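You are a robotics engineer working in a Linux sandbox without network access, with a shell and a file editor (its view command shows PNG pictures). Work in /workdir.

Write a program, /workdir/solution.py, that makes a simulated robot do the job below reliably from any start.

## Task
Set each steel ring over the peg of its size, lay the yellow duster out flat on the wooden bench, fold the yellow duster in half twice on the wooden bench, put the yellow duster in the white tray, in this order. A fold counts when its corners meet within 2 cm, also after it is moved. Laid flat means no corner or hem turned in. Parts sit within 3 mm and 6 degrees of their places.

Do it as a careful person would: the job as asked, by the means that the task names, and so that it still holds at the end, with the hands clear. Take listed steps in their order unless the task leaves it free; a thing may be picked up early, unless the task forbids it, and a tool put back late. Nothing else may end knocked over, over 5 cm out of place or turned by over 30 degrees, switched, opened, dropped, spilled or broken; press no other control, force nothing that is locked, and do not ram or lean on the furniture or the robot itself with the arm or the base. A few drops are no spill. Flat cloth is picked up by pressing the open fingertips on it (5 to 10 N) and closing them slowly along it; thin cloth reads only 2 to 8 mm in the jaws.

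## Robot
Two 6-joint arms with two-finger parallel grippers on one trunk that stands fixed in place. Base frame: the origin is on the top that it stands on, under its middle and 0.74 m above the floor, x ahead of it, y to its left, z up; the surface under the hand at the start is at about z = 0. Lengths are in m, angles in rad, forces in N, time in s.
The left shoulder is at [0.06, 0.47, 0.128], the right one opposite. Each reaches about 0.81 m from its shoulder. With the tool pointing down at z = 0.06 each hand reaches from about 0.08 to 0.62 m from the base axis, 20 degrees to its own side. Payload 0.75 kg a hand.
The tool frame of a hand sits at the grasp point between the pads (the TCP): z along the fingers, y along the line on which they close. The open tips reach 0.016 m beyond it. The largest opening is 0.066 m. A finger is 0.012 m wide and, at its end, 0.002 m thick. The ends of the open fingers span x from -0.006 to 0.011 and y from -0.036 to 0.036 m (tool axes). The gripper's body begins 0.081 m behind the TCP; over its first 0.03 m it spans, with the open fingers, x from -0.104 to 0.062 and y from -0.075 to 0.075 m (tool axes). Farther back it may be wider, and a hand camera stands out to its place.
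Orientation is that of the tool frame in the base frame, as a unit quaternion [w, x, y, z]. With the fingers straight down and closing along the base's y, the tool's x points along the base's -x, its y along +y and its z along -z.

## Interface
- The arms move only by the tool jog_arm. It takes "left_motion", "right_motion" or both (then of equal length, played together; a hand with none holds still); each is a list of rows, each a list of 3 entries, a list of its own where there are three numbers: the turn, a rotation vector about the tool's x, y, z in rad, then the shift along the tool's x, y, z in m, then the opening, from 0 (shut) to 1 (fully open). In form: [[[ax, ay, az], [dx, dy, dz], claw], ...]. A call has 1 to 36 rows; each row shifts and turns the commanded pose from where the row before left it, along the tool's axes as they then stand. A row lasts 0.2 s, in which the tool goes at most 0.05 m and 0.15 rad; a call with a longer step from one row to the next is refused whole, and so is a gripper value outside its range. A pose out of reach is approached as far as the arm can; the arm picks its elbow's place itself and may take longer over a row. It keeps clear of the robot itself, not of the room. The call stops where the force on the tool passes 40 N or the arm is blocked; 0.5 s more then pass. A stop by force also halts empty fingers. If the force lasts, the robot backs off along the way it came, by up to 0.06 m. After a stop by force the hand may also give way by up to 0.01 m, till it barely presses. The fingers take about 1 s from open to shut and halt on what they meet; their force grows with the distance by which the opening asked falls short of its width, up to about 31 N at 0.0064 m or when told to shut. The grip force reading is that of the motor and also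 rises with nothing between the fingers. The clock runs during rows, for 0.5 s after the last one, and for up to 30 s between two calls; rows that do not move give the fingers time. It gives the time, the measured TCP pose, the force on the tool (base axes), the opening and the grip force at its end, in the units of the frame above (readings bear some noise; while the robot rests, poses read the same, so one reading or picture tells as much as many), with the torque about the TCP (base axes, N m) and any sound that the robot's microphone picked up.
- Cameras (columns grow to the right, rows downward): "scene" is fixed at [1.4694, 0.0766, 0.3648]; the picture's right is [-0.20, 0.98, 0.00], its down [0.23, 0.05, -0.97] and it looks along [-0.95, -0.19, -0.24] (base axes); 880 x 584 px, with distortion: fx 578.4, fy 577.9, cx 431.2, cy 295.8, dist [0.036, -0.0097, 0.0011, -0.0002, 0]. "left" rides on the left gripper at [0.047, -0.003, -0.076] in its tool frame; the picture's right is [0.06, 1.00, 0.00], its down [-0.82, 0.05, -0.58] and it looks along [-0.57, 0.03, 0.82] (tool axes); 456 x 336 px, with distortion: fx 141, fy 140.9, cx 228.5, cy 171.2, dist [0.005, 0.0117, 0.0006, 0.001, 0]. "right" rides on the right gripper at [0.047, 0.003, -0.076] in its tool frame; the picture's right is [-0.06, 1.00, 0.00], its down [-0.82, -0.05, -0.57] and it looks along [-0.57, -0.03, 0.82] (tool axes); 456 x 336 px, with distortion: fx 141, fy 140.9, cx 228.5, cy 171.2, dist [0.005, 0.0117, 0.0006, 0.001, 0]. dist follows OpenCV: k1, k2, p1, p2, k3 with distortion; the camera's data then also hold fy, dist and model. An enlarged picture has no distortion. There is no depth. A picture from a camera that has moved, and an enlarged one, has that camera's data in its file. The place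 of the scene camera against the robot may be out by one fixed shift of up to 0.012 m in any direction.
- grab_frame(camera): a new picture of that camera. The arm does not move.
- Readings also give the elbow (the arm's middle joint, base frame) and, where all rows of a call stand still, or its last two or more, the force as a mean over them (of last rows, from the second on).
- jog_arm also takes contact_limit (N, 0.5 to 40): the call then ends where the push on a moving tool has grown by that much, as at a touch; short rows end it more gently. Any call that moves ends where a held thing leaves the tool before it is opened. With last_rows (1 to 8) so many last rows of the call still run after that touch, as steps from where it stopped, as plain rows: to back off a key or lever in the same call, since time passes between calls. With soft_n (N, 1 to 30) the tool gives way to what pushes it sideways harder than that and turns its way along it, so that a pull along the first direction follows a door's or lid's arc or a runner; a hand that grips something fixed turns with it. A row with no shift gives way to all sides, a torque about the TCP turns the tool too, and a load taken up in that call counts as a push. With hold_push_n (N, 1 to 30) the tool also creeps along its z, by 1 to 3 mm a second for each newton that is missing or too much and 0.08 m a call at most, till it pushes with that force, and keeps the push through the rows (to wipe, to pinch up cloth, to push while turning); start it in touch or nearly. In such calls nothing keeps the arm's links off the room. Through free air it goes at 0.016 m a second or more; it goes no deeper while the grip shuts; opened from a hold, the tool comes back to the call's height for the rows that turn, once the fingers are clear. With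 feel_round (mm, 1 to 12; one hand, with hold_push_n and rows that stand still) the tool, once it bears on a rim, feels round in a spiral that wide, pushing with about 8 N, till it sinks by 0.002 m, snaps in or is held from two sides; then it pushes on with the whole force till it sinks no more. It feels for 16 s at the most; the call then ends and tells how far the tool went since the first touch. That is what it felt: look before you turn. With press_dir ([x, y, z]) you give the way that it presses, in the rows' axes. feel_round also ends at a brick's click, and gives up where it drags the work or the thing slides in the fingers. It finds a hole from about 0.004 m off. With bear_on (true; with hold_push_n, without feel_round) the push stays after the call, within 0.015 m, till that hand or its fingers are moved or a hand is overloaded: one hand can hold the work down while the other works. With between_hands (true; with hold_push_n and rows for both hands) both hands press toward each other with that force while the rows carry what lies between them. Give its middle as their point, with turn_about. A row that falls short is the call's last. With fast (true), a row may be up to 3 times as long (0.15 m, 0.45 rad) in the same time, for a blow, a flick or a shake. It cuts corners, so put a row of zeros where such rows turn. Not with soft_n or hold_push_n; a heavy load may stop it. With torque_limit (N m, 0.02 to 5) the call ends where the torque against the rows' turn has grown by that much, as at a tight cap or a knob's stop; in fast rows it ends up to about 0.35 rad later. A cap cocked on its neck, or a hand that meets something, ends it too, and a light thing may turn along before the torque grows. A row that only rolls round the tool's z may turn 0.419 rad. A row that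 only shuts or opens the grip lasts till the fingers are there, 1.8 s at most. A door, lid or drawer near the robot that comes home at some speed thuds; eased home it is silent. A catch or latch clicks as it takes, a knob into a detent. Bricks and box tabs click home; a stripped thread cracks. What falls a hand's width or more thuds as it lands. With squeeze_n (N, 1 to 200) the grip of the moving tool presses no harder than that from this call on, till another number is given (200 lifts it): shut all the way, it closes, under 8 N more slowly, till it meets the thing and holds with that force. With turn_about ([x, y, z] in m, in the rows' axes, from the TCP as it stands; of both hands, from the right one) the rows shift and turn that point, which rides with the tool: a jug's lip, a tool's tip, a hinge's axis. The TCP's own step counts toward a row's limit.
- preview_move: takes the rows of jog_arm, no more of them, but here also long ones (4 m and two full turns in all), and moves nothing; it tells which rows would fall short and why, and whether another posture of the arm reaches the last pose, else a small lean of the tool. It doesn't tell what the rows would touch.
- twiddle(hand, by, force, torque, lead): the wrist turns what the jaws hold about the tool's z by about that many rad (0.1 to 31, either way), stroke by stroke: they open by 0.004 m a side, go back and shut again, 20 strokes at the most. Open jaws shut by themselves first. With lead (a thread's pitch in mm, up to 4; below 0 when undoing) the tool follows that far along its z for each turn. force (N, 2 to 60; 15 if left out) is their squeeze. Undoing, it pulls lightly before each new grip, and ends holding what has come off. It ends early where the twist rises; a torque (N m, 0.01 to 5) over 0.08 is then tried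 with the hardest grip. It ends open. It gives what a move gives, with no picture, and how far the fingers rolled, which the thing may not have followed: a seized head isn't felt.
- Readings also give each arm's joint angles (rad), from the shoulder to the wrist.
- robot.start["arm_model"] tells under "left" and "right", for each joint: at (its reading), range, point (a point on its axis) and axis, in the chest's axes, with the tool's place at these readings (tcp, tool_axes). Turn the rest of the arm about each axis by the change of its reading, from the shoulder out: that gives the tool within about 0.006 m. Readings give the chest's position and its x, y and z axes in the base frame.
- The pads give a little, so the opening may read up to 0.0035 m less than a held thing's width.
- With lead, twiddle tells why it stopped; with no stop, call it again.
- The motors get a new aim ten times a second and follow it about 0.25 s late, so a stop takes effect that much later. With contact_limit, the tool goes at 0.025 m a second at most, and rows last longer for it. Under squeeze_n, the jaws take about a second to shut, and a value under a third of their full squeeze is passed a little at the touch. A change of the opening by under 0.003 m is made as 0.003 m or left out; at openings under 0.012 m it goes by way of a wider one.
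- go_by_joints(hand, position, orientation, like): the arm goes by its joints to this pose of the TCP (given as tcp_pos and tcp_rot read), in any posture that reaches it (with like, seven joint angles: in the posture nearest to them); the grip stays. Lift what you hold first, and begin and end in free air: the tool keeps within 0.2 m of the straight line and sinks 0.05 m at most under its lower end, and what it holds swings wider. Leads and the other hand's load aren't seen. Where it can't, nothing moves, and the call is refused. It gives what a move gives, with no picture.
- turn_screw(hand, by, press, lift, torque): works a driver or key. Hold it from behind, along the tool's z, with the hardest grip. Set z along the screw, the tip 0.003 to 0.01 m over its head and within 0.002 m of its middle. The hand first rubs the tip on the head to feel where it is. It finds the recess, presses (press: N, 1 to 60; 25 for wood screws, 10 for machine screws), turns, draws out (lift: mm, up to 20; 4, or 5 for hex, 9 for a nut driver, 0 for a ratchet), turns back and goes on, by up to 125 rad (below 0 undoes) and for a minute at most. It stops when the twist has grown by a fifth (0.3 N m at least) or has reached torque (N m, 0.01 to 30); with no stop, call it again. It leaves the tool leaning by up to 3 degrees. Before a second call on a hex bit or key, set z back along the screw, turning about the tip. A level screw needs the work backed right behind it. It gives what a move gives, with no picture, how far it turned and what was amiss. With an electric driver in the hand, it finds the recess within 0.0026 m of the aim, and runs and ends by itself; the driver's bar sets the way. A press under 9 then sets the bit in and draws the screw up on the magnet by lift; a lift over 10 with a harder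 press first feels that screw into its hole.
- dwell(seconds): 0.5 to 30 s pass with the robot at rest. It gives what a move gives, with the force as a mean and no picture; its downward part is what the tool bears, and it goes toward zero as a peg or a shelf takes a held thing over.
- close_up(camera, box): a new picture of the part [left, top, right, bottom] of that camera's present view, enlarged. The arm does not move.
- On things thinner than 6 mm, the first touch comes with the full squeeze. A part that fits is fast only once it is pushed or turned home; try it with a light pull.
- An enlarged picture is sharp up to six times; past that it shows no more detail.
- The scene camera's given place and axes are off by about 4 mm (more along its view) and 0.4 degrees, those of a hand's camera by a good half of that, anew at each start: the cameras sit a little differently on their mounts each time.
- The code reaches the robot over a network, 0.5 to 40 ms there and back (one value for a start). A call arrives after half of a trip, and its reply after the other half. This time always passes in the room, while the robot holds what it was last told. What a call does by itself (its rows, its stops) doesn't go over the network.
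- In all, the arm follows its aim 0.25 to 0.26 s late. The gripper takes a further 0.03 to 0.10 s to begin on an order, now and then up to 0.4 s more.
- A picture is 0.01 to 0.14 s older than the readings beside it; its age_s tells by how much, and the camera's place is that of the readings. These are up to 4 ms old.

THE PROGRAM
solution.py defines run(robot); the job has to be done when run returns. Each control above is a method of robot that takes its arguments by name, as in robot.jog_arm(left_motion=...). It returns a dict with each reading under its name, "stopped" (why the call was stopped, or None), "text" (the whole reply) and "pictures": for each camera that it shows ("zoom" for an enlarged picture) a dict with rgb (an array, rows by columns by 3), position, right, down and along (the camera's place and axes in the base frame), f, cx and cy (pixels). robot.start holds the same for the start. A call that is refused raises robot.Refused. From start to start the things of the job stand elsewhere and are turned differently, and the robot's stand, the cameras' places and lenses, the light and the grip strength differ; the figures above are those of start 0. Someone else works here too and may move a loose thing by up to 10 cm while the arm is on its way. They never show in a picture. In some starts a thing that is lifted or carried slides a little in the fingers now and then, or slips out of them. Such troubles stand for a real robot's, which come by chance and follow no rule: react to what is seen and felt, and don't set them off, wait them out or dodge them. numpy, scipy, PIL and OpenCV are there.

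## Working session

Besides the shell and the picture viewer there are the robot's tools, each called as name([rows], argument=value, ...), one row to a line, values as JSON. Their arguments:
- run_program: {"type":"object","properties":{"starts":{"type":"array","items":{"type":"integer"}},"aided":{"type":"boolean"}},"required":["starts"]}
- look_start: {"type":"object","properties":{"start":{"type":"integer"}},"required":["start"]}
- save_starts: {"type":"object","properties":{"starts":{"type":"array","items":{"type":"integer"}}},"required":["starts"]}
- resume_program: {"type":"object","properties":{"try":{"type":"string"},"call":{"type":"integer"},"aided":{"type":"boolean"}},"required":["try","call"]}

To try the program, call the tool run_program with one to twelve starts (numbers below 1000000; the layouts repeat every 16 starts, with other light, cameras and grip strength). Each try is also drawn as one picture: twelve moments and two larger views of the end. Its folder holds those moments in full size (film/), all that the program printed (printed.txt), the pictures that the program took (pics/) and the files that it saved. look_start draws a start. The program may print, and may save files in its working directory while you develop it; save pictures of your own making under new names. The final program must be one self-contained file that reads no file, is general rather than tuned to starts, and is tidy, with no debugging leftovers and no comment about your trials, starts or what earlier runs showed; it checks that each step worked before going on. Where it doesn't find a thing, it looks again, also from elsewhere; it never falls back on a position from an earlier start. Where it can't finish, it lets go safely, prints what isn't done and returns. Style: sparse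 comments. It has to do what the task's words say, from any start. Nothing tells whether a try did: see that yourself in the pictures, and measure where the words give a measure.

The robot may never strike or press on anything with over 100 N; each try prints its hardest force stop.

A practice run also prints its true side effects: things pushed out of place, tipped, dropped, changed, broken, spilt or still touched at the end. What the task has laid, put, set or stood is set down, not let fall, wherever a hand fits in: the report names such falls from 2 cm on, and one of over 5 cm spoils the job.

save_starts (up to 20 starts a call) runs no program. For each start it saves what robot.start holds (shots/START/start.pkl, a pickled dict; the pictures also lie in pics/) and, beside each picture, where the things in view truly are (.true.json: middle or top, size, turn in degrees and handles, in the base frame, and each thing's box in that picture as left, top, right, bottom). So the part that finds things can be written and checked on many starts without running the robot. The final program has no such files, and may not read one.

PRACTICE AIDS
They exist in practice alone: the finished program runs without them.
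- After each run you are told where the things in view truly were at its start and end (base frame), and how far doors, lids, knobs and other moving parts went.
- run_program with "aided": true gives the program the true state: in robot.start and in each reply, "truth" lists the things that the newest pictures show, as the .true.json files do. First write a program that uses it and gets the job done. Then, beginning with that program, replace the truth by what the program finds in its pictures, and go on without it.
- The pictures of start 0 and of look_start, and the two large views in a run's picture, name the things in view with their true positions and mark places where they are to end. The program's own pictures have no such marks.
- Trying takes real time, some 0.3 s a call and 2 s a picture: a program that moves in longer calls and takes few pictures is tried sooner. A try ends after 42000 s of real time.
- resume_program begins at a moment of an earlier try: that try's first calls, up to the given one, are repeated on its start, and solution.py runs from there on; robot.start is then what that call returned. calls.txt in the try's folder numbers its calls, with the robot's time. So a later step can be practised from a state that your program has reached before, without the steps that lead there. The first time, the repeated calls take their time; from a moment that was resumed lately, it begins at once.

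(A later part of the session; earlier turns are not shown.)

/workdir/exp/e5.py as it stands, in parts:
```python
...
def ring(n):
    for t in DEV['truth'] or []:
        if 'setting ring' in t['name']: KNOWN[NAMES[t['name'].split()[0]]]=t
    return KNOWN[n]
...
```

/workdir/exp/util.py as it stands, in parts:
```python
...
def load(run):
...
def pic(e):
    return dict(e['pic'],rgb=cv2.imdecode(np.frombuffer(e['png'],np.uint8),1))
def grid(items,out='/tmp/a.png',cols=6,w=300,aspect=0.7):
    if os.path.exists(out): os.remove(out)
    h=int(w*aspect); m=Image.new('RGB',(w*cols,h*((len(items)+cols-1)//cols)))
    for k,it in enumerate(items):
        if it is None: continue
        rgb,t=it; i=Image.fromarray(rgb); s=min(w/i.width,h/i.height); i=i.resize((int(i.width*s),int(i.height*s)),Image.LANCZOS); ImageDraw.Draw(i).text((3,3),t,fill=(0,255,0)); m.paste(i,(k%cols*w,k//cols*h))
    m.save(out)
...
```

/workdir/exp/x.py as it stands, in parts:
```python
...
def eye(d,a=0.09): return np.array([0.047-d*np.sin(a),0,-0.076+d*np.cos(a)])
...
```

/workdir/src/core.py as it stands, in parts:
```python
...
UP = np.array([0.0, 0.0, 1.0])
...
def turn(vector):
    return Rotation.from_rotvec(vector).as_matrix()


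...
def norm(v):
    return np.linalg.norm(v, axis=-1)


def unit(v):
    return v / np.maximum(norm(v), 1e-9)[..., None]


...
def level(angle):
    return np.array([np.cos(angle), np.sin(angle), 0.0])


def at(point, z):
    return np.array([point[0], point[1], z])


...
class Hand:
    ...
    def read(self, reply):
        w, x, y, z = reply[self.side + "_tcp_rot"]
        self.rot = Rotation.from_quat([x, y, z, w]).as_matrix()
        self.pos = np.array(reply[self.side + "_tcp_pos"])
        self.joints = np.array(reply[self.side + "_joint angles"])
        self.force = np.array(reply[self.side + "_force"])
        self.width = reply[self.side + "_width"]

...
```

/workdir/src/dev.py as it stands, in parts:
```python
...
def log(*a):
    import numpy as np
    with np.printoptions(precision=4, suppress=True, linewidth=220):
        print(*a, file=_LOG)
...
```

View /tmp/a.png

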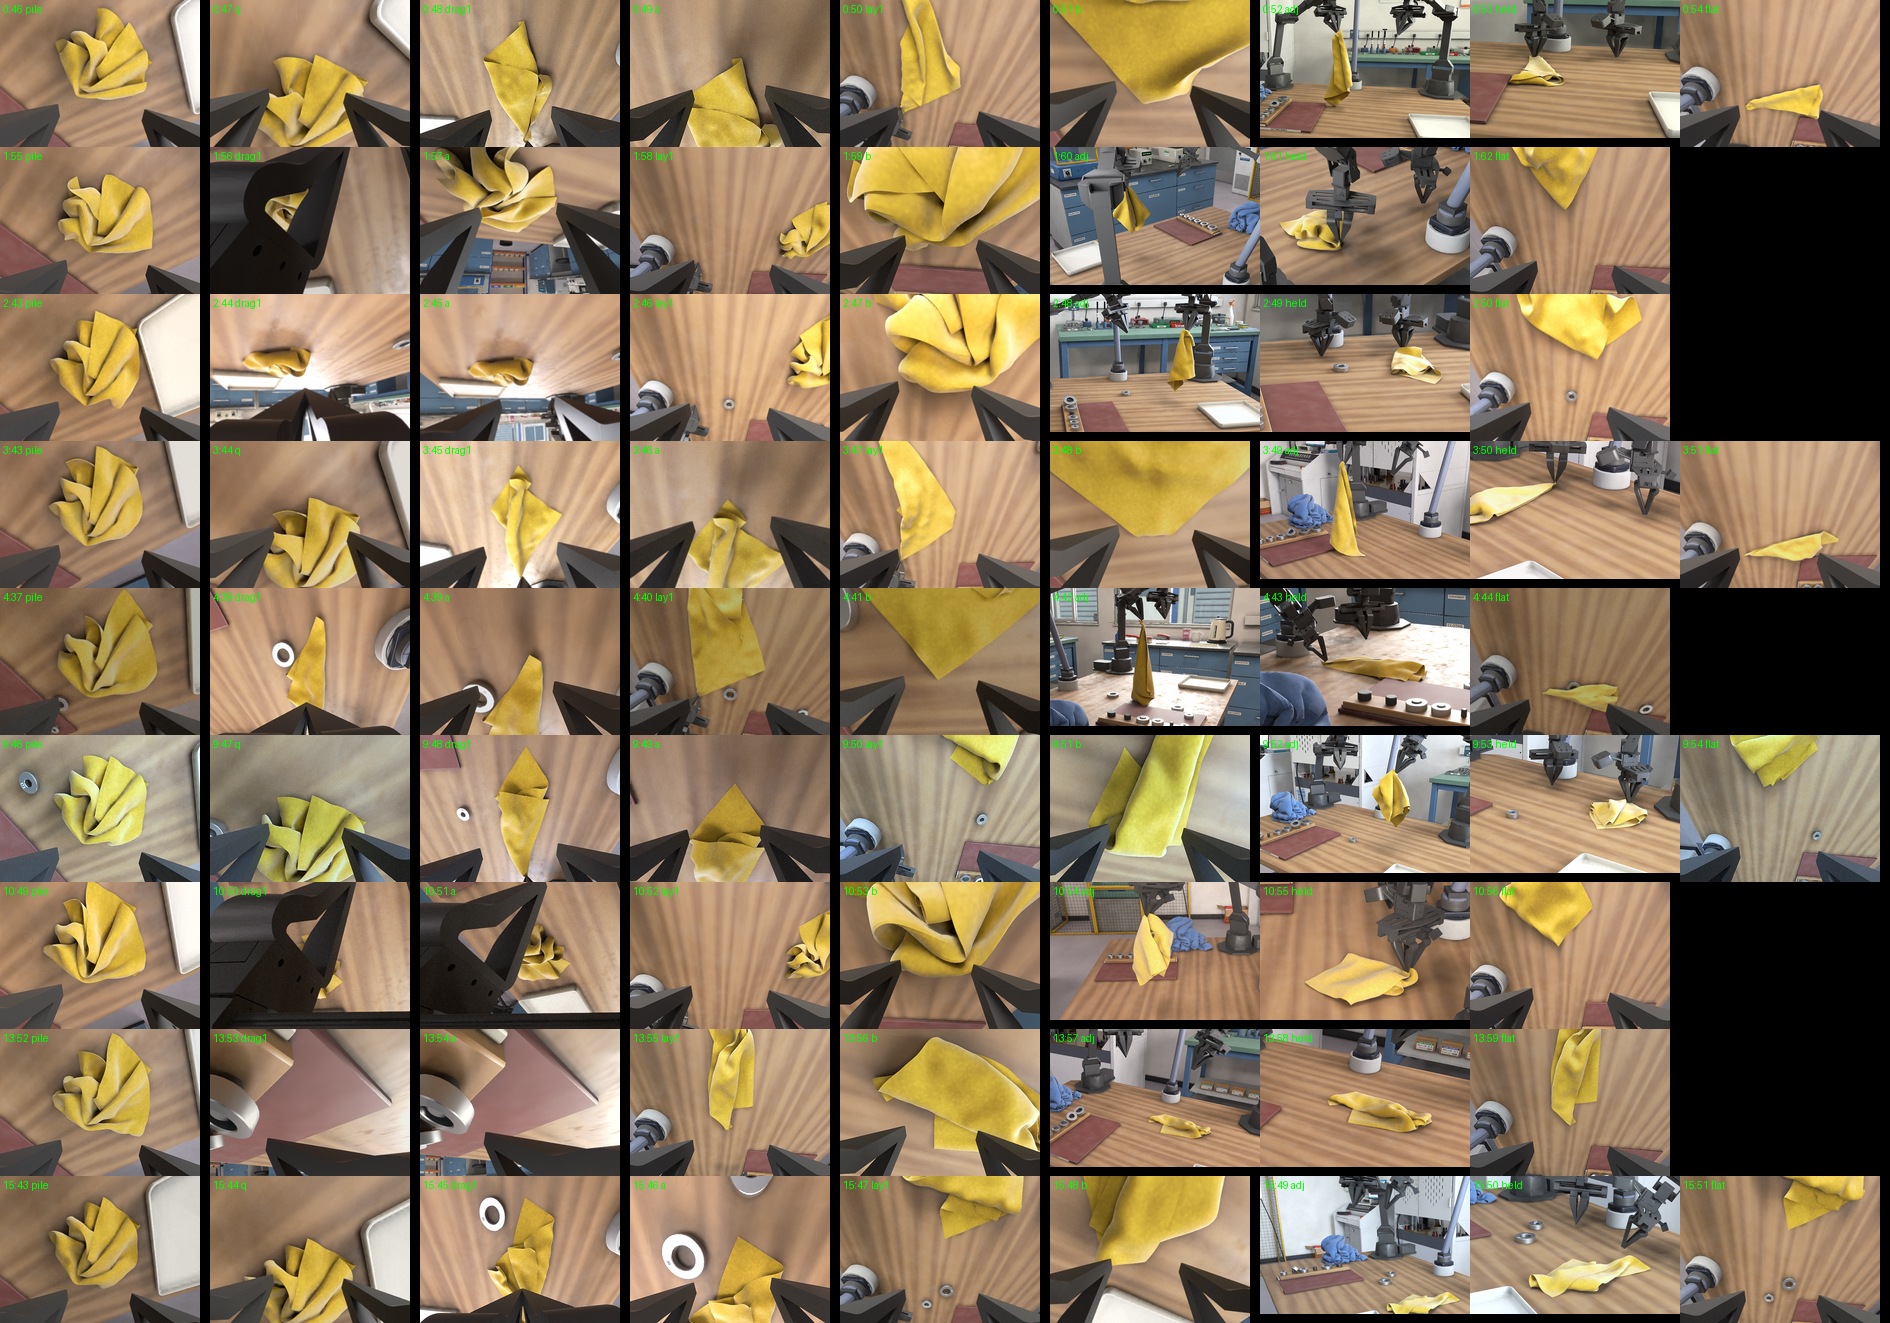

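```bash
cd /workdir && for s in 0 3 4 9; do echo == $s; grep -A4 -E "^TIP (a|b)" runs/007_start$s/log.txt | sed -E 's/array//g; s/np.float64//g' | cut -c1-200 | grep -v "^--" | awk '/TIP/{print;n=0;next}{n++; if(n>=2)print}'; done 2>&1 | head -50
```

```text
== 0
TIP a [ 0.269 -0.017  0.001] [-0.1495  0.9888] (([ 0.2597, -0.0163]), ([0.1015, 0.9948]), (1.23827850225095))
  [993s t=194.3] R aim [0.261, 0.007, 0.02, 1.469, 0.0, 0.0] e [3.5, -0.3, 0.2] F [1.3, 2.3, 11.0] w 26.0
  [1034s t=198.4] R aim [0.261, 0.007, 0.018, 1.469, 0.0, 0.0] e [3.1, 0.6, 1.9] F [2.1, 2.3, 10.0] w 1.8
D 0.33128299066914296
TIP b [0.317 0.072 0.001] [-0.9943  0.1063] (([0.3436, 0.0603]), ([-0.9353,  0.3538]), (2.08857051403335))
  [1222s t=218.6] L aim [0.33, 0.067, 0.02, -3.503, 0.0, 0.0] e [-6.5, -1.9, -0.5] F [0.1, -2.2, 2.8] w 25.8
  [1229s t=219.3] L aim [0.334, 0.069, 0.02, -3.503, 0.0, 0.0] e [-8.4, -2.8, -0.9] F [-3.0, 2.5, 3.8] w 25.8
  [1266s t=223.2] L aim [0.334, 0.069, 0.018, -3.503, 0.0, 0.0] e [-2.7, -1.9, 1.1] F [-1.5, 1.1, 8.7] w 0.0
== 3
TIP a [ 0.275 -0.016  0.002] [-0.166   0.9861] (([ 0.2748, -0.0185]), ([-0.148,  0.989]), (1.5881189030075076))
  [981s t=167.2] R aim [0.277, 0.009, 0.02, 1.719, 0.0, 0.0] e [-12.9, -23.5, 0.3] F [-3.3, -6.3, 1.3] w 25.7
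  [987s t=168.0] R aim [0.287, 0.027, 0.02, 1.719, 0.0, 0.0] e [-12.7, -23.7, -0.8] F [-5.0, -8.6, 0.0] w 25.7
  [1071s t=176.5] R aim [0.287, 0.027, 0.018, 1.719, 0.0, 0.0] e [-4.6, -19.4, 0.9] F [0.7, 0.1, 7.1] w 1.7
TIP b [0.308 0.089 0.005] [-0.9946  0.1037] None
  [1247s t=196.7] L aim [0.29, 0.09, 0.02, -3.246, 0.0, 0.0] e [1.2, 3.0, -1.0] F [0.7, -0.1, 2.2] w 26.0
  [1295s t=201.3] L aim [0.29, 0.09, 0.018, -3.246, 0.0, 0.0] e [-0.6, -0.5, 0.4] F [-0.6, 0.3, 7.3] w 0.0
  [1352s t=207.2] L aim [0.42, 0.202, 0.35, -0.785, 0.6, 0.0] e [-2.7, -1.4, -9.7] F [-4.6, 1.7, -4.6] w 0.0 R aim [0.42, -0.062, 0.35, 0.785, 0.6, 0.0] e [-11.9, -15.7, -5.7] F [-6.2, -6.3, -7.3] w 1
== 4
TIP a [ 0.175 -0.079  0.014] [0.1563 0.9877] (([ 0.1657, -0.064 ]), ([0.0285, 0.9996]), (1.3775026016904914))
  [802s t=140.7] R aim [0.16, -0.043, 0.02, 1.542, 0.0, 0.0] e [13.4, -1.6, 3.6] F [0.8, -0.3, 2.0] w 26.4
  [807s t=141.4] R aim [0.151, -0.043, 0.02, 1.542, 0.0, 0.0] e [13.6, -1.4, 1.0] F [1.8, 1.9, 1.0] w 26.4
  [842s t=145.3] R aim [0.151, -0.043, 0.018, 1.542, 0.0, 0.0] e [11.7, 1.4, 1.9] F [-0.1, 1.5, 8.9] w 0.9
TIP b [0.366 0.083 0.001] [-0.9784  0.2067] (([0.3713, 0.0795]), ([-0.9517,  0.3069]), (1.7080715303126803))
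  [998s t=164.9] L aim [0.356, 0.087, 0.02, -3.454, 0.0, 0.0] e [-2.6, -4.3, 0.4] F [-0.3, -1.3, 2.2] w 25.8
  [1030s t=168.4] L aim [0.356, 0.087, 0.018, -3.454, 0.0, 0.0] e [0.8, -4.9, -2.7] F [1.6, -1.9, 8.7] w 0.0
  [1081s t=174.5] L aim [0.42, 0.198, 0.35, -0.785, 0.6, 0.0] e [-1.2, -4.4, -8.7] F [-6.5, 3.4, -5.6] w 0.0 R aim [0.42, -0.057, 0.35, 0.785, 0.6, 0.0] e [-5.2, -15.8, 3.2] F [-2.4, -0.1, -0.4] w 0.6
== 9
TIP a [ 0.224 -0.033  0.001] [-0.0186  0.9998] (([ 0.2199, -0.0418]), ([0.0849, 0.9964]), (1.5652540978565888))
  [980s t=190.6] R aim [0.218, -0.026, 0.02, 1.486, 0.0, 0.0] e [9.9, 3.0, 4.5] F [0.6, 1.0, 2.8] w 25.6
  [985s t=191.3] R aim [0.21, -0.027, 0.02, 1.486, 0.0, 0.0] e [9.4, 2.6, -1.3] F [2.6, 5.4, 0.3] w 25.6
  [1015s t=194.9] R aim [0.21, -0.027, 0.018, 1.486, 0.0, 0.0] e [8.5, 7.5, -2.4] F [2.0, 4.5, 10.2] w 0.0
TIP b [0.354 0.261 0.002] [-0.9878 -0.1559] None
  [1126s t=214.7] L aim [0.336, 0.26, 0.02, -2.985, 0.0, 0.0] e [0.1, -5.3, -0.1] F [-0.5, 0.5, 10.0] w 25.6
  [1137s t=215.5] L aim [0.336, 0.264, 0.02, -2.985, 0.0, 0.0] e [-0.4, -9.1, -0.4] F [0.5, -2.8, 12.1] w 25.6
  [1251s t=223.8] L aim [0.336, 0.264, 0.018, -2.985, 0.0, 0.0] e [0.4, -6.1, 1.7] F [1.5, -1.5, 8.5] w 2.2
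```

```bash
cd /workdir
python3 exp/util.py 6 310 '^survey' runs/007_start{1,5,9,10,15}
```

```text
(no output)
```

View /tmp/a.png

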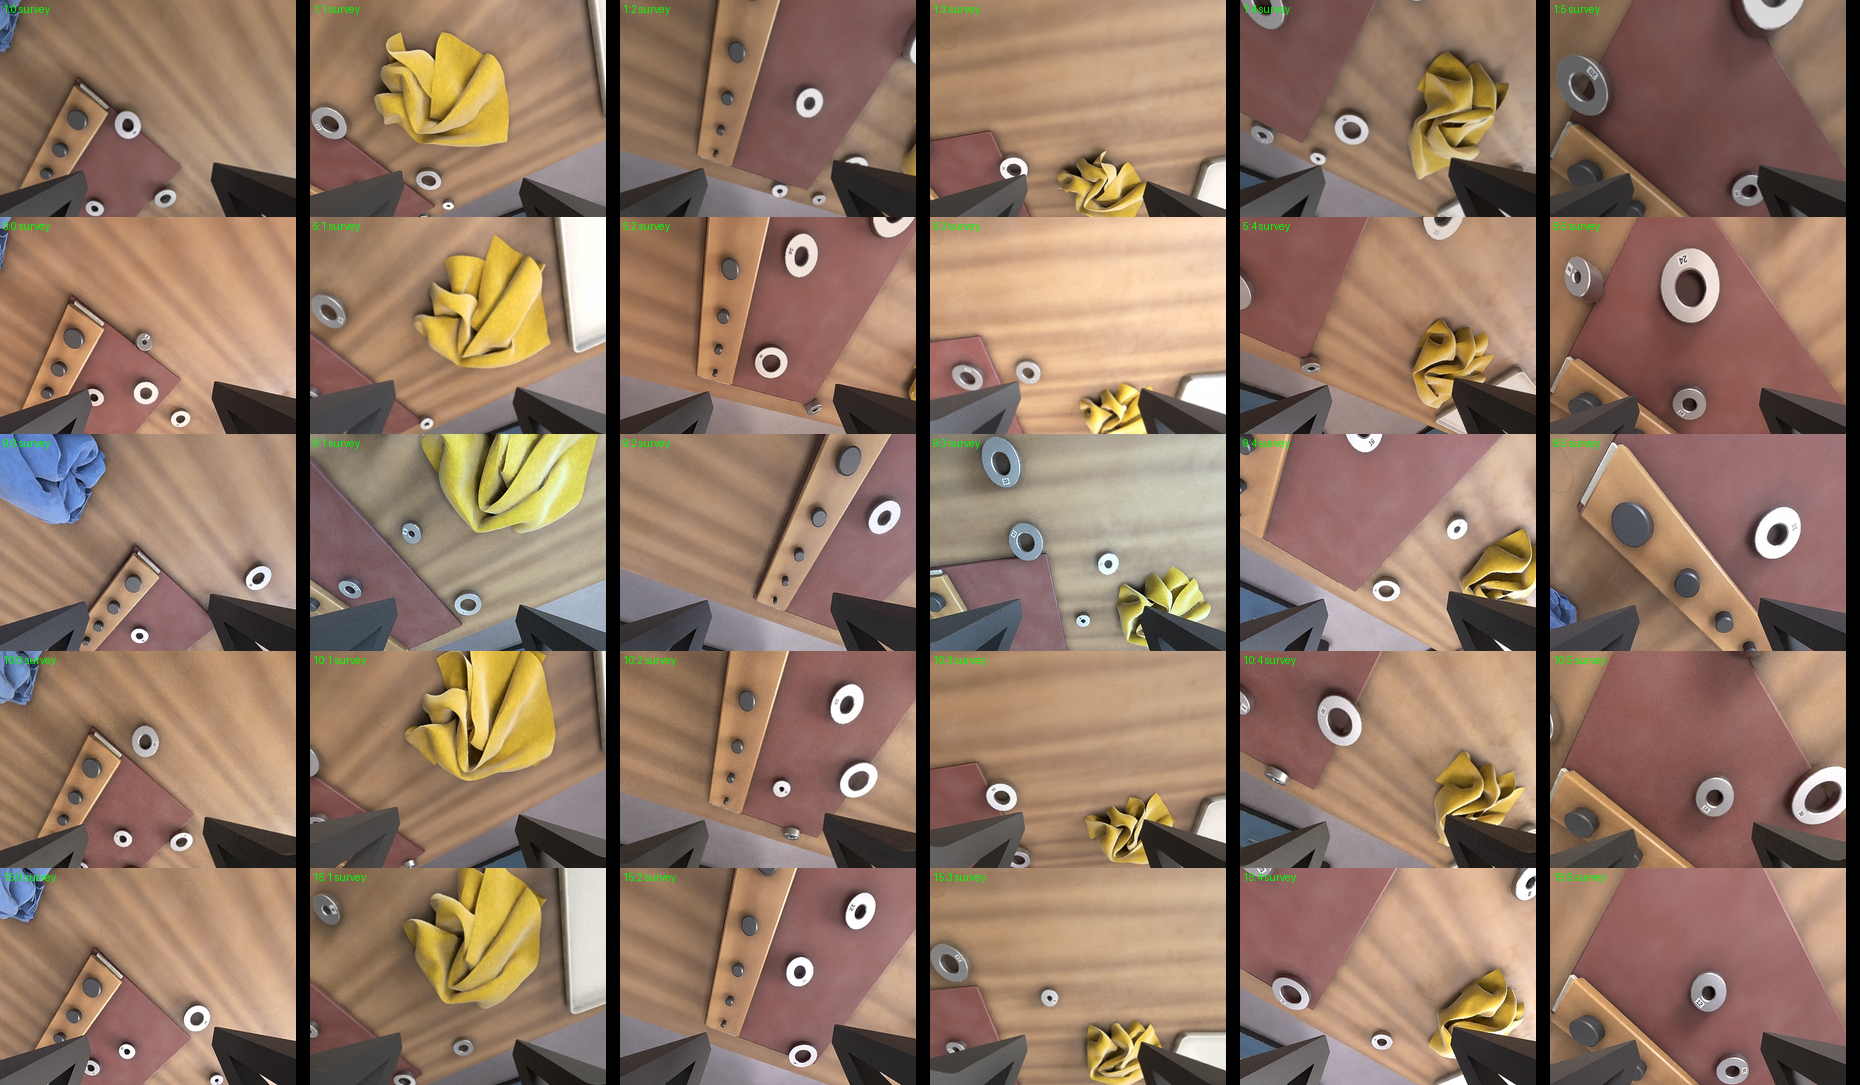

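```bash
cd /workdir && cat > /tmp/v.py <<'E'
import sys; sys.path.insert(0,'/workdir/exp')
from fit0 import *; from util import *
import re
NM={8:'eight',12:'twelve',16:'sixteen',20:'twenty',24:'twenty-four',30:'thirty'}
items=[]
for s,ns in ((5,(8,12,20)),(10,(12,24)),(4,(12,24,30)),(9,(12,30)),(15,(20,30))):
    L=load(f'007_start{s}')
    for n in ns:
        for k in ('ring','open','held'):
            e=[e for e in L if e['tag']==f'{k}{n}'][0]; items.append((pic(e)['rgb'],f"{s}:{e['tag']} {e['cam'][0]}"))
grid(items,cols=9,w=210)
E
python3 /tmp/v.py; grep "RING lost" runs/007*/log.txt | cut -c10-
```

```text
start15/log.txt:RING lost 30
start15/log.txt:RING lost 20
start2/log.txt:RING lost 20
start4/log.txt:RING lost 24
start4/log.txt:RING lost 12
start4/log.txt:RING lost 30
start5/log.txt:RING lost 20
start9/log.txt:RING lost 12
```

View /tmp/a.png

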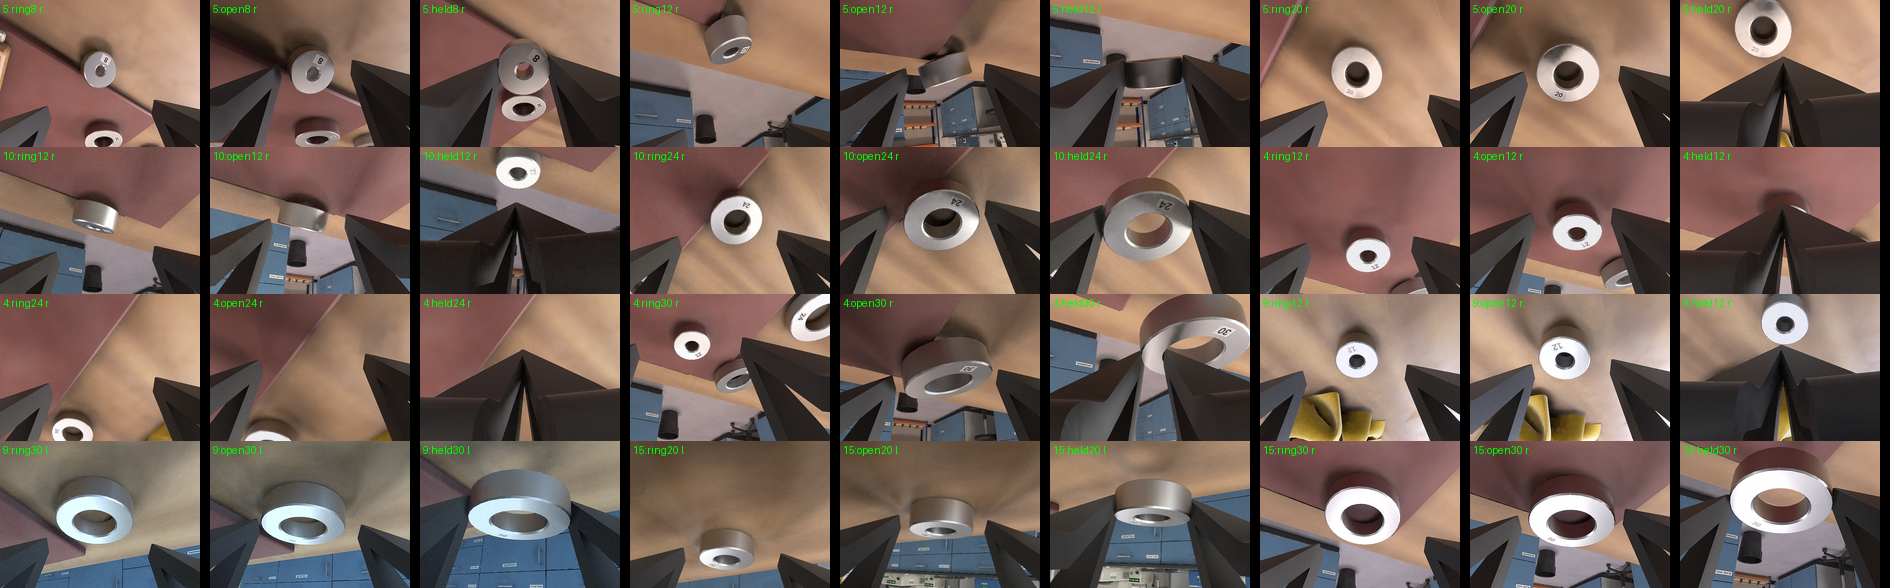

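```bash
cd /workdir && cat > src/see.py <<'E'


BORES = (30, 24, 20, 16, 12, 8)
OUTER = dict(zip(BORES, (0.052, 0.046, 0.040, 0.035, 0.030, 0.026)))
PEG_PLACE = dict(zip(BORES, (0.0, 0.0611, 0.1167, 0.1673, 0.2128, 0.2533)))
THICK = 0.014
BOARD = 0.010
SEAT = 0.0263
PEG_TOP = 0.043
ROUND = np.stack([level(a) for a in np.linspace(0, 2 * np.pi, 36, endpoint=False)])


class View:
    """An undistorted picture with the place and axes of its camera."""

    def __init__(self, picture):
        self.rgb = picture["rgb"]
        self.focal = picture["f"]
        self.middle = np.array([picture["cx"], picture["cy"]])
        self.pos = np.array(picture["position"], float)
        self.rot = Rotation.from_matrix(np.c_[picture["right"], picture["down"], picture["along"]]).as_matrix()
        logs = np.log(cv2.GaussianBlur(self.rgb.astype(np.float32), (0, 0), 0.8) + 6)
        self.light = np.exp(logs).mean(2)
        self.warmth = logs[..., 0] - logs[..., 2]
        self.redness = logs[..., 0] - logs[..., 1]
        self.layers = np.dstack([self.light / np.median(self.light), 1.5 * self.warmth])

    def project(self, points):
        local = (points - self.pos) @ self.rot
        return self.focal * local[..., :2] / np.maximum(local[..., 2:], 1e-3) + self.middle

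    def ground(self, pixels, z):
        flat = (pixels - self.middle) / self.focal
        rays = np.concatenate([flat, np.ones_like(flat[..., :1])], -1) @ self.rot.T
        return self.pos + rays * (z - self.pos[2]) / np.minimum(rays[..., 2:], -0.02)

    def inside(self, pixels, margin=2):
        return ((pixels >= margin) & (pixels < np.array(self.rgb.shape[1::-1]) - margin)).all(-1)

    def pixel(self, point):
        """Size of a pixel at the point."""
        return (point - self.pos) @ self.rot[:, 2] / self.focal

    @staticmethod
    def sample(image, pixels):
        flat = pixels.reshape(-1, pixels.shape[-2], 2).astype(np.float32)
        values = np.concatenate([cv2.remap(image, part, None, cv2.INTER_LINEAR, borderMode=cv2.BORDER_REPLICATE)
                                 for part in np.array_split(flat, len(flat) // 30000 + 1)])
        return values.reshape(pixels.shape[:-1] + image.shape[2:])

    def grain(self, blur):
        """Edge directions as doubled angles, of nearly unit length where an edge is clear."""
        smooth = cv2.GaussianBlur(self.layers, (0, 0), blur)
        slope = (np.gradient(smooth, axis=1) + 1j * np.gradient(smooth, axis=0)) * blur
        field = (slope ** 2).sum(2) / ((abs(slope) ** 2).sum(2) + 0.07 ** 2)
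        return np.dstack([field.real, field.imag]).astype(np.float32)

    def normals(self, points, tangents):
        pixels = self.project(points)
        along = unit(self.project(points + 1e-4 * tangents) - pixels)
        return pixels, along[..., ::-1] * [1, -1]

    def agreement(self, grain, points, tangents):
        pixels, across = self.normals(points, tangents)
        doubled = np.stack([across[..., 0] ** 2 - across[..., 1] ** 2, 2 * across[..., 0] * across[..., 1]], -1)
        return (self.sample(grain, pixels) * doubled).sum(-1) * self.inside(pixels)

    def snap(self, model, start, spread, windows):
        """Fits model(x) -> (points, tangents) to the edges nearby; gives x and which points lie on one."""
        x = np.array(start, float)
        for window in windows:
            points, tangents = model(x)
            pixels, across = self.normals(points, tangents)
            size = self.pixel(points.mean(0))
            span = max(2.5, window / size)
            steps = np.linspace(-span, span, 41)
            profile = self.sample(self.layers, pixels[:, None] + across[:, None] * steps[:, None])
            strength = norm(gaussian_filter1d(profile, 1.5, axis=1, order=1, mode="nearest")) * 20 / span
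            peak = (strength * np.exp(-0.7 * (steps / span) ** 2)).argmax(1)
            weight = strength ** 2 * (abs(np.arange(41) - peak[:, None]) <= 3) + 1e-12
            edges = pixels + across * ((weight * steps).sum(1) / weight.sum(1))[:, None]
            seen = self.inside(pixels, 4) & (strength[np.arange(len(peak)), peak] > 0.025) & (abs(peak - 20) < 18)
            noise = max(0.5, 0.12 * span)

            def misfit(x):
                off = ((self.project(model(x)[0]) - edges) * across).sum(1) / noise
                return np.r_[np.sign(off) * np.sqrt(np.log1p(off ** 2)) * seen, (x - start) / spread]

            x = least_squares(misfit, x, x_scale=spread, max_nfev=12).x
        return x, seen & (abs(misfit(x)[:len(seen)]) < 1.3)


def ring_edges(top, lean, bore, bevel=0.0005):
    """Rims of a ring's upper face; lean is its turn about the base's x and y."""
    axes = turn(np.r_[lean, 0.0])
    spokes = ROUND @ axes.T
    rims = np.r_[spokes * (OUTER[bore] / 2 - bevel), spokes * (bore / 2000 + bevel)]
    return np.asarray(top)[..., None, :] + rims, np.tile(np.cross(axes[:, 2], spokes), (2, 1))


class Ring:
    def __init__(self, top, lean, bore, score):
        self.top, self.lean, self.bore, self.score = top, lean, bore, score
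        self.axis = turn(np.r_[lean, 0.0])[:, 2]
        self.middle = top - self.axis * THICK / 2
        self.tilt = norm(lean)


def fit_ring(view, top, reach, bores=BORES, depth=(-0.008, 0.0, 0.008), leans=(0.28, 0.55)):
    """The ring whose upper face best fits the picture within reach of top."""
    step = max(0.0013, reach / 9)
    grain = view.grain(max(1.0, 0.7 * step / view.pixel(top)))
    sight = unit(top - view.pos)
    side = unit(np.cross(sight, level(0.3)))
    ticks = np.arange(-reach, reach + 1e-6, step)
    places = np.array([top + a * side + b * np.cross(sight, side) for a in ticks for b in ticks if np.hypot(a, b) <= reach])
    places = view.ground(view.project(places), top[2])
    tilts = [np.zeros(2)] + [lean * spoke[:2] for lean in leans for spoke in ROUND[::4 if lean < 0.4 else 3]]
    trials = []
    for bore in bores:
        for lean in tilts:
            tops = np.concatenate([places + unit(places - view.pos) * d for d in (depth if not lean.any() else (0.0,))])
            points, tangents = ring_edges(tops, lean, bore)
            match = view.agreement(grain, points[:, ::2], tangents[::2]).mean(1)
            trials.append((match.max() - 0.1 * norm(lean), bore, np.r_[tops[match.argmax()], lean, 0.0005]))
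    grain = view.grain(max(1.0, 0.0005 / view.pixel(top)))
    rings = []
    for _, bore, start in sorted(trials, key=lambda trial: -trial[0])[:4]:
        def model(x):
            return ring_edges(x[:3], x[3:5], bore, x[5])
        x, _ = view.snap(model, start, np.array([0.006, 0.006, 0.006, 0.15, 0.15, 0.0002]), (0.003, 0.002, 0.0012, 0.001))
        rings.append(Ring(x[:3], x[3:5], bore, view.agreement(grain, *model(x)).mean()))
    return max(rings, key=lambda ring: ring.score - 0.1 * ring.tilt - 4 * abs(ring.top[2] - top[2]))


def peg_foot(stand, bore):
    return at(stand[:2], stand[2]) + PEG_PLACE[bore] * level(stand[3])


def peg_edges(view, stand, bores, bias=0.0):
    """Outlines of the pegs of a stand [x, y, z, yaw] as the view shows them."""
    points = []
    for bore in bores:
        foot = peg_foot(stand, bore)
        far = ROUND @ unit(at(foot - view.pos, 0)) > 0
        points.append(foot + ROUND * (bore / 2000 - 0.0005 + bias) + np.outer(far, UP) * (PEG_TOP - SEAT - 0.0015))
    return np.concatenate(points), np.tile(np.cross(UP, ROUND), (len(bores), 1))
E
cat > /tmp/f1.py <<'E'
import sys,time,os; sys.path.insert(0,'/workdir/exp')
from util import *
exec(open('/workdir/src/core.py').read()+open('/workdir/src/see.py').read())
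NM={'eight':8,'twelve':12,'sixteen':16,'twenty':20,'twenty-four':24,'thirty':30}
def truth(e): return {NM[t['name'].split()[0]]:t for t in e['truth'] if 'setting ring' in t['name']}
if __name__=='__main__':
  items=[]
  for s,ns in ((5,(8,12,20)),(10,(12,24)),(1,(8,12,24)),(9,(12,30)),(15,(20,30))):
    L=load(f'007_start{s}')
    for n in ns:
        for k in ('ring','held','peg'):
            E=[e for e in L if e['tag']==f'{k}{n}']
            if not E: items.append(None); continue
            e=E[0]; v=View(pic(e)); T=truth(e).get(n)
            if T is None: items.append(None); continue
            t0=time.time(); r=fit_ring(v,np.array(T['centre'])+[0,0,.007],.014); im=v.rgb.copy()
            for u in v.project(ring_edges(r.top,r.lean,r.bore)[0]): cv2.circle(im,tuple(int(x) for x in u),2,(0,255,0),-1)
            items.append((im,f"{s}:{e['tag']} b{r.bore} s{r.score:.2f} t{np.degrees(r.tilt):.0f}/{T['tilt']} {time.time()-t0:.1f}s"))
  grid(items,cols=9,w=210)
E
python3 /tmp/f1.py
```

```text
(no output)
```

View /tmp/a.png

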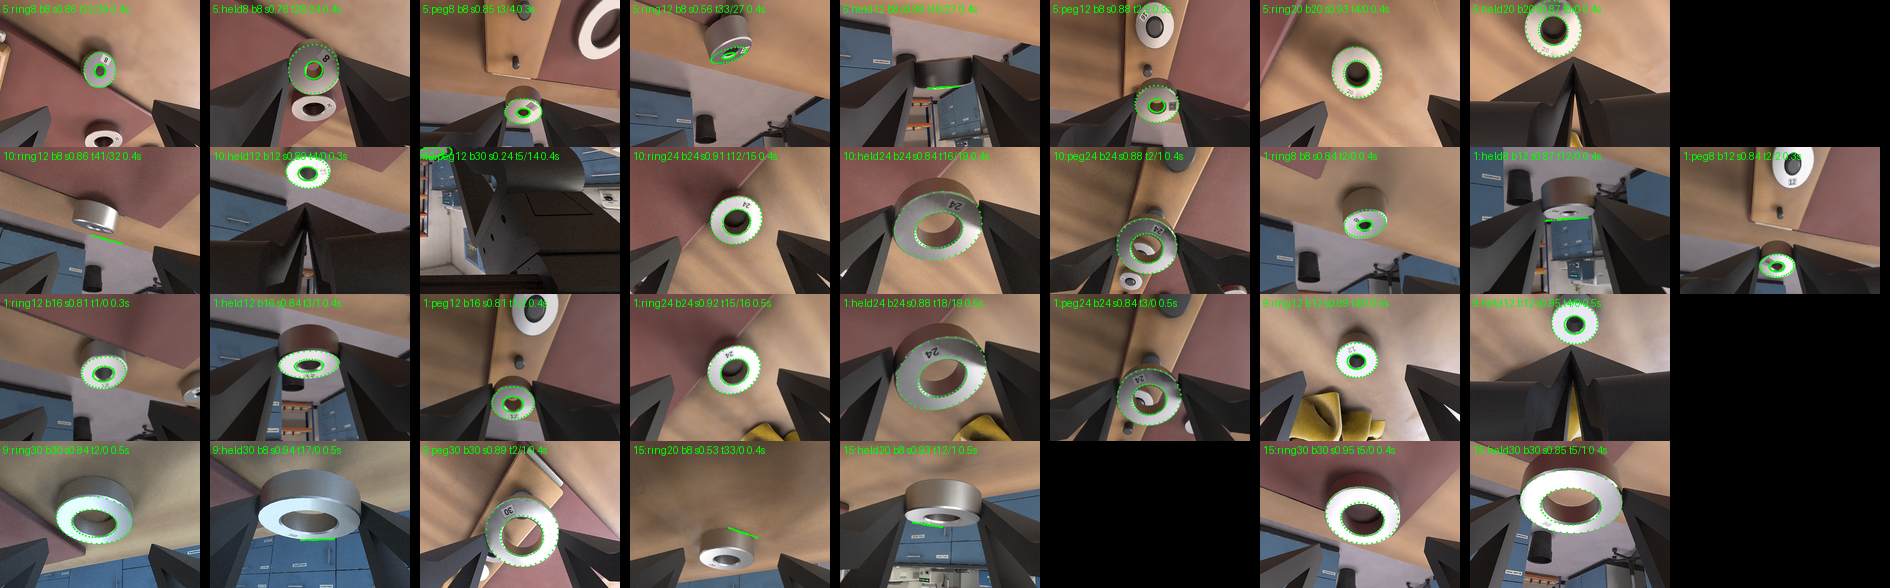

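```bash
cd /workdir && python3 - <<'E'
s=open('src/see.py').read()
s=s.replace("""    trials = []
    for bore in bores:""","""    tilts = [lean for lean in tilts if not lean.any() or turn(np.r_[lean, 0.0])[:, 2] @ sight < -0.3]
    trials = []
    for bore in bores:""")
open('src/see.py','w').write(s)
E
cat > /tmp/f2.py <<'E'
exec(open('/tmp/f1.py').read().split("if __name__")[0])
OBS={}
for s in (0,1,2,3,4,5,6,9,10,13,15):
    O=OBS[s]=[]
    for e in load(f'007_start{s}'):
        if not e['tag'].startswith(('survey','ring','open','placed')): continue
        v=View(pic(e)); h=e['cam']
        for n,T in truth(e).items():
            top=np.array(T['centre'])+[0,0,.007]
            if T['tilt']>2 or not v.inside(v.project(top),10) or (top-v.pos)@v.rot[:,2]<.03: continue
            d=norm(top-v.pos)
            if unit(v.pos-top)[2]<.4: continue
            r=fit_ring(v,top,.008+d*.08,(n,),leans=())
            if r.score>.72 and r.tilt<.15: O.append(dict(n=e['n'],tag=e['tag'],hand=h,bore=n,true=top,seen=r.top,axis=r.axis,cam=v.pos,crot=v.rot,q=np.array(e['read'][h+'_joint angles']),tcp=np.array(e['read'][h+'_tcp_pos']),rot=e['read'][h+'_tcp_rot'],score=r.score))
    print(s,len(O),sum(o['hand']=='left' for o in O),end='; ')
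pickle.dump(OBS,open('/tmp/obs.pkl','wb'))
E
python3 /tmp/f2.py; cat > /tmp/f3.py <<'E'
exec(open('/tmp/f1.py').read().split("if __name__")[0])
np.set_printoptions(precision=1,suppress=True,linewidth=200)
OBS=pickle.load(open('/tmp/obs.pkl','rb')); J=[0,1,3,4,5,6]
def chain(m,q):
    R=np.eye(3); t=np.zeros(3); A=[];P=[]
    for j in J:
        a=R@m['axis'][j]; p=R@m['point'][j]+t; A.append(a);P.append(p+[0,0,.128])
        M=turn(a*(q[j]-m['at'][j])); R=M@R; t=M@(t-p)+p
    return np.array(A),np.array(P)
models={'tool6':np.r_[[1e-5]*6,[.05]*3,[.01]*3,[1e-5]*3],'joints':np.r_[[.05]*6,[.005]*3,[.002]*3,[1e-5]*3],'both':np.r_[[.03]*6,[.03]*3,[.005]*3,[.003]*3]}
for s,O in OBS.items():
    O=[o for o in O if o['hand']=='right']; m=pickle.load(open(f'/workdir/shots/{s}/start.pkl','rb'))['arm_model']['right']
    D=[];y=[];Wt=[]
    for o in O:
        A,P=chain(m,o['q']); w,x_,y_,z=o['rot']; Rt=Rotation.from_quat([x_,y_,z,w]).as_matrix()
        M=np.r_[np.cross(A,o['seen']-P),np.cross(Rt.T,o['seen']-o['cam']),Rt.T,np.eye(3)].T
        ray=unit(o['seen']-o['cam']); d=norm(o['seen']-o['cam']); W=(np.eye(3)-np.outer(ray,ray))/.0007+np.outer(ray,ray)/(.0007+.015*d)
        D.append(M); y.append(o['true']-o['seen']); Wt.append(W)
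    D,y,Wt=map(np.array,(D,y,Wt)); near=np.array([o['tag']!='survey' for o in O]); line=f'{s} n{len(O)} raw {np.median(norm(y))*1000:.1f}'
    for k,sig in models.items():
        w=np.ones(len(y))
        for it in range(6):
            A_=np.r_[((Wt@D)*w[:,None,None]).reshape(-1,15),np.diag(1/sig)]; b_=np.r_[(np.einsum('nij,nj->ni',Wt,y)*w[:,None]).ravel(),np.zeros(15)]
            x=np.linalg.lstsq(A_,b_,rcond=None)[0]; r=y-D@x; rw=norm(np.einsum('nij,nj->ni',Wt,r)); w=1/np.sqrt(1+(rw/3)**2)
        line+=f' | {k} {np.median(rw[near])*.7:.1f}/{np.percentile(rw[near],90)*.7:.1f} far {np.median(rw[~near])*.7:.1f}'
        if k=='joints': line+=f' {np.degrees(x[:6])} {np.degrees(x[6:9])} {x[9:12]*1000}'
    print(line)
E
python3 /tmp/f3.py
```

```text
0 35 5; 1 42 2; 2 34 4; 3 41 3; 4 21 0; 5 30 3; 6 34 3; 9 30 8; 10 31 0; 13 28 3; 15 32 4; 0 n30 raw 7.7 | tool6 1.5/2.7 far 2.0 | joints 1.5/2.4 far 1.7 [ 0.   0.2  0.  -0.3  0.1  2. ] [-0.1  0.1  0. ] [-1.3 -1.3 -0.2] | both 1.4/2.4 far 1.6
1 n40 raw 11.4 | tool6 2.1/3.4 far 2.3 | joints 2.3/3.3 far 2.1 [-0.2  0.2 -0.3  0.2  1.  -0.8] [-0.1  0.1  0. ] [-5.2 -1.7  5.7] | both 1.2/2.4 far 1.2
2 n30 raw 10.9 | tool6 2.1/6.4 far 2.6 | joints 1.7/5.7 far 1.8 [-0.8  0.  -0.5  2.2  1.6  0.8] [-0.5  0.6  0. ] [-1.1 -2.1  5.5] | both 1.5/5.7 far 1.3
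3 n38 raw 14.7 | tool6 1.6/2.9 far 1.9 | joints 1.7/2.5 far 1.6 [ 0.4  0.5 -0.6 -0.8 -0.1 -1.6] [ 0.   0.2 -0.1] [-3.7  2.3  5.5] | both 1.2/2.5 far 1.4
4 n21 raw 14.4 | tool6 3.0/4.4 far 3.0 | joints 3.3/4.0 far 1.9 [ 0.4  0.5 -0.1 -2.   1.1 -0.3] [-0.3  0.5  0. ] [-3.  -3.   1.1] | both 1.2/2.7 far 1.8
5 n27 raw 7.0 | tool6 3.0/4.3 far 3.3 | joints 3.0/4.6 far 1.8 [-0.2  0.3 -0.7  1.1  0.3  2.1] [ 0.  -0.1  0.1] [ 0.2 -1.1  3.5] | both 1.4/3.2 far 2.1
6 n31 raw 8.5 | tool6 1.9/3.2 far 2.9 | joints 1.8/2.9 far 2.3 [ 0.1  0.3 -0.6  0.4 -0.1  4. ] [ 0.4 -0.2 -0. ] [1.6 2.3 2.1] | both 1.5/2.3 far 2.0
9 n22 raw 10.5 | tool6 2.2/3.7 far 3.7 | joints 2.1/2.7 far 2.6 [ 1.   0.2 -1.1 -2.2  0.1 -2. ] [ 0.6 -0.3 -0.1] [-1.9  3.4  4.9] | both 1.2/1.8 far 1.7
10 n31 raw 7.9 | tool6 2.7/6.5 far 4.2 | joints 1.7/2.6 far 1.9 [ 1.5  0.1 -0.1 -4.2 -0.3  0.9] [-0.1  0.2 -0. ] [-0.3  1.6  0.7] | both 1.0/2.1 far 1.5
13 n25 raw 13.7 | tool6 1.6/2.4 far 2.6 | joints 1.4/2.3 far 1.3 [ 0.5  0.2 -0.1 -2.   0.4 -1.9] [-0.5  0.3 -0. ] [-7.2 -0.7  5.1] | both 1.4/2.1 far 1.5
15 n28 raw 14.0 | tool6 3.1/5.2 far 4.1 | joints 2.7/3.9 far 1.5 [ 1.1  0.7 -1.5 -3.7  2.2 -2.2] [-0.6  0.5  0. ] [-4.6 -2.4  4.4] | both 0.9/2.3 far 1.2
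```

```bash
cd /workdir && cat > /tmp/f4.py <<'E'
exec(open('/tmp/f3.py').read().split("models=")[0])
models={'A':np.r_[[.03]*6,[.03]*3,[.005]*3,[.003]*3,1e-6,1e-6,1e-6],'B':np.r_[[.04]*6,[.004]*3,[.002]*3,[.005]*3,.03,1e-6,1e-6],'C':np.r_[[.04]*6,[.004]*3,[.002]*3,[.005]*3,.03,.05,.05],'D':np.r_[[.04]*6,[.02]*3,[.005]*3,[.005]*3,.03,.05,.05]}
for s,O in OBS.items():
    O=[o for o in O if o['hand']=='right']; m=pickle.load(open(f'/workdir/shots/{s}/start.pkl','rb'))['arm_model']['right']
    D=[];y=[];Wt=[]
    for o in O:
        A,P=chain(m,o['q']); w,x_,y_,z=o['rot']; Rt=Rotation.from_quat([x_,y_,z,w]).as_matrix()
        Jm=np.cross(A,o['seen']-P)
        M=np.r_[Jm,np.cross(Rt.T,o['seen']-o['cam']),Rt.T,np.eye(3),[o['seen']-o['cam']],[Jm[1]*norm((P[4]-P[1])[:2])],[Jm[4]*norm((o['tcp']-P[4])[:2])*5]].T
        ray=unit(o['seen']-o['cam']); d=norm(o['seen']-o['cam']); W=(np.eye(3)-np.outer(ray,ray))/.0007+np.outer(ray,ray)/(.0007+.015*d)
        D.append(M); y.append(o['true']-o['seen']); Wt.append(W)
    D,y,Wt=map(np.array,(D,y,Wt)); near=np.array([o['tag']!='survey' for o in O]); line=f'{s}'
    for k,sig in models.items():
        w=np.ones(len(y))
        for it in range(6):
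            A_=np.r_[((Wt@D)*w[:,None,None]).reshape(-1,len(sig)),np.diag(1/sig)]; b_=np.r_[(np.einsum('nij,nj->ni',Wt,y)*w[:,None]).ravel(),np.zeros(len(sig))]
            x=np.linalg.lstsq(A_,b_,rcond=None)[0]; r=y-D@x; rw=norm(np.einsum('nij,nj->ni',Wt,r)); w=1/np.sqrt(1+(rw/3)**2)
        line+=f' {k} {np.median(rw[near])*.7:.1f}/{np.percentile(rw[near],90)*.7:.1f}/{np.median(rw[~near])*.7:.1f}'
        if k=='D': line+=f' {np.degrees(x[:6])} {np.degrees(x[6:9])} {x[9:12]*1000} {x[12:15]*1000} {x[15:]*100}'
    print(line)
E
python3 /tmp/f4.py
```

```text
0 A 1.4/2.4/1.6 B 0.9/1.5/0.6 C 0.9/1.4/0.6 D 0.9/1.4/0.6 [ 0.1 -0.8  0.1 -0.2  0.3  1.8] [ 0.1 -0.1  0.5] [ 0.7  0.3 -2.7] [ 1.4 -1.3 -2.2] [5.4 1.8 0.2]
1 A 1.2/2.4/1.2 B 1.1/1.9/1.0 C 1.0/1.8/0.9 D 1.1/1.9/0.8 [-0.1 -0.5 -0.5  0.5  2.1 -0.8] [ 0.2 -0.5 -0.2] [-1.2  1.2  4.1] [ 6.2 -1.3 -5.2] [ 3.9  0.7 -0. ]
2 A 1.5/5.7/1.3 B 1.4/5.4/1.0 C 1.4/5.3/1.1 D 1.4/5.2/1.1 [-0.7 -0.4 -0.9  1.9  2.   0.8] [-1.   0.4  0.3] [ 1.5 -2.7  2.8] [ 1.2 -0.4 -6.1] [ 3.2  0.  -0.5]
3 A 1.2/2.5/1.4 B 0.7/1.5/0.6 C 0.7/1.5/0.6 D 0.7/1.5/0.6 [ 0.3 -0.1 -0.4 -0.9  0.3 -1.3] [-0.1 -0.3 -0.4] [-1.5  2.3  4.8] [ 0.7  2.2 -2.3] [4.5 0.3 0.3]
4 A 1.2/2.7/1.8 B 1.1/1.5/0.7 C 1.0/1.4/0.6 D 1.0/1.4/0.6 [ 0.4  0.3 -0.5 -1.5  2.6 -0.2] [ 0.1 -0.7 -0. ] [ 2.1  0.6 -2.3] [ 9.  -0.1 -4. ] [ 4.5  0.4 -1.1]
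5 A 1.4/3.2/2.1 B 1.4/2.8/1.4 C 1.4/2.6/1.4 D 1.4/2.4/1.3 [-0.1 -2.   0.   0.2 -0.8  1.4] [-1.   0.8  0.6] [-1.5 -2.9  3.5] [-6.1  0.7 -2.9] [4.2 4.2 0.9]
6 A 1.5/2.3/2.0 B 1.1/1.6/0.8 C 1.1/1.7/0.7 D 1.1/1.6/0.7 [-0.  -1.2  0.4  0.  -1.4  3.2] [0.1 0.6 0.7] [-0.5  1.8  1.9] [-4.6  0.8  1.3] [5.  2.5 2.4]
9 A 1.2/1.8/1.7 B 1.0/1.2/1.1 C 1.0/1.2/1.0 D 0.8/1.2/1.1 [ 0.6 -1.8  0.1 -2.5 -1.4 -1.8] [ 0.5  0.5 -0.5] [-3.9  1.9  3.4] [-6.5  1.3  2.8] [4.9 4.7 1.6]
10 A 1.0/2.1/1.5 B 0.7/1.3/0.6 C 0.7/1.3/0.6 D 0.6/1.1/0.5 [ 1.3  0.1  0.  -3.8  0.5  0.7] [ 0.4 -0.7  0. ] [ 3.4  3.2 -0.1] [ 4.   1.6 -0.2] [ 4.4 -1.2  0.8]
13 A 1.4/2.1/1.5 B 0.9/1.5/0.9 C 0.8/1.3/0.8 D 0.8/1.2/0.7 [ 0.6 -1.4  0.  -1.7  0.7 -1.5] [-0.4  0.3 -0.4] [-6.4 -0.7  3.4] [ 1.7 -1.4 -2.2] [ 5.   3.9 -0.3]
15 A 0.9/2.3/1.2 B 0.8/1.8/1.0 C 0.8/1.8/0.9 D 0.8/1.8/0.9 [ 1.   0.2 -1.  -3.1  3.1 -1.8] [-0.  -0.3 -0.4] [-2.1 -1.  -0.3] [ 7.   1.9 -4.4] [ 3.8  0.2 -0.9]
```

```bash
cd /workdir && cat >> /tmp/f4.py <<'E'
    for o,rr in zip(O,r):
        ray=o['seen']-o['cam']; o['bias']=x[15]+rr@ray/(ray@ray)
A=[o for O in OBS.values() for o in O if 'bias' in o]
for k in ('survey','ring','open','placed'): print(k,{b:round(float(np.median([o['bias'] for o in A if o['bore']==b and o['tag'].startswith(k)] or [0]))*100,1) for b in BORES})
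items=[]
for s,t,n in ((3,'open8',8),(3,'open20',20),(10,'open30',30),(13,'placed16',16)):
    e=[e for e in load(f'007_start{s}') if e['tag']==t][0]; v=View(pic(e)); r=fit_ring(v,np.array(truth(e)[n]['centre'])+[0,0,.007],.015,(n,),leans=())
    U=v.project(ring_edges(r.top,r.lean,n,0)[0]); c=v.project(r.top); h=int(np.ptp(U,axis=0).max()*.7); z=460/(2*h)
    im=cv2.warpAffine(v.rgb,np.array([[z,0,-(c[0]-h)*z],[0,z,-(c[1]-h)*z]]),(460,460),flags=cv2.INTER_CUBIC)
    for u in (U-c+h)*z: cv2.circle(im,tuple(int(x) for x in u),1,(0,255,0),-1)
    items.append((im,t))
grid(items,cols=4,w=400,aspect=1)
E
python3 /tmp/f4.py | tail -4
```

```text
survey {30: 1.8, 24: 2.4, 20: 3.5, 16: 4.5, 12: 4.2, 8: 4.1}
ring {30: 1.8, 24: 2.9, 20: 4.8, 16: 5.1, 12: 7.2, 8: 5.9}
open {30: 2.0, 24: 1.9, 20: 3.5, 16: 2.8, 12: 5.7, 8: 5.2}
placed {30: 3.6, 24: 4.2, 20: 6.8, 16: 7.7, 12: 9.5, 8: 7.6}
```

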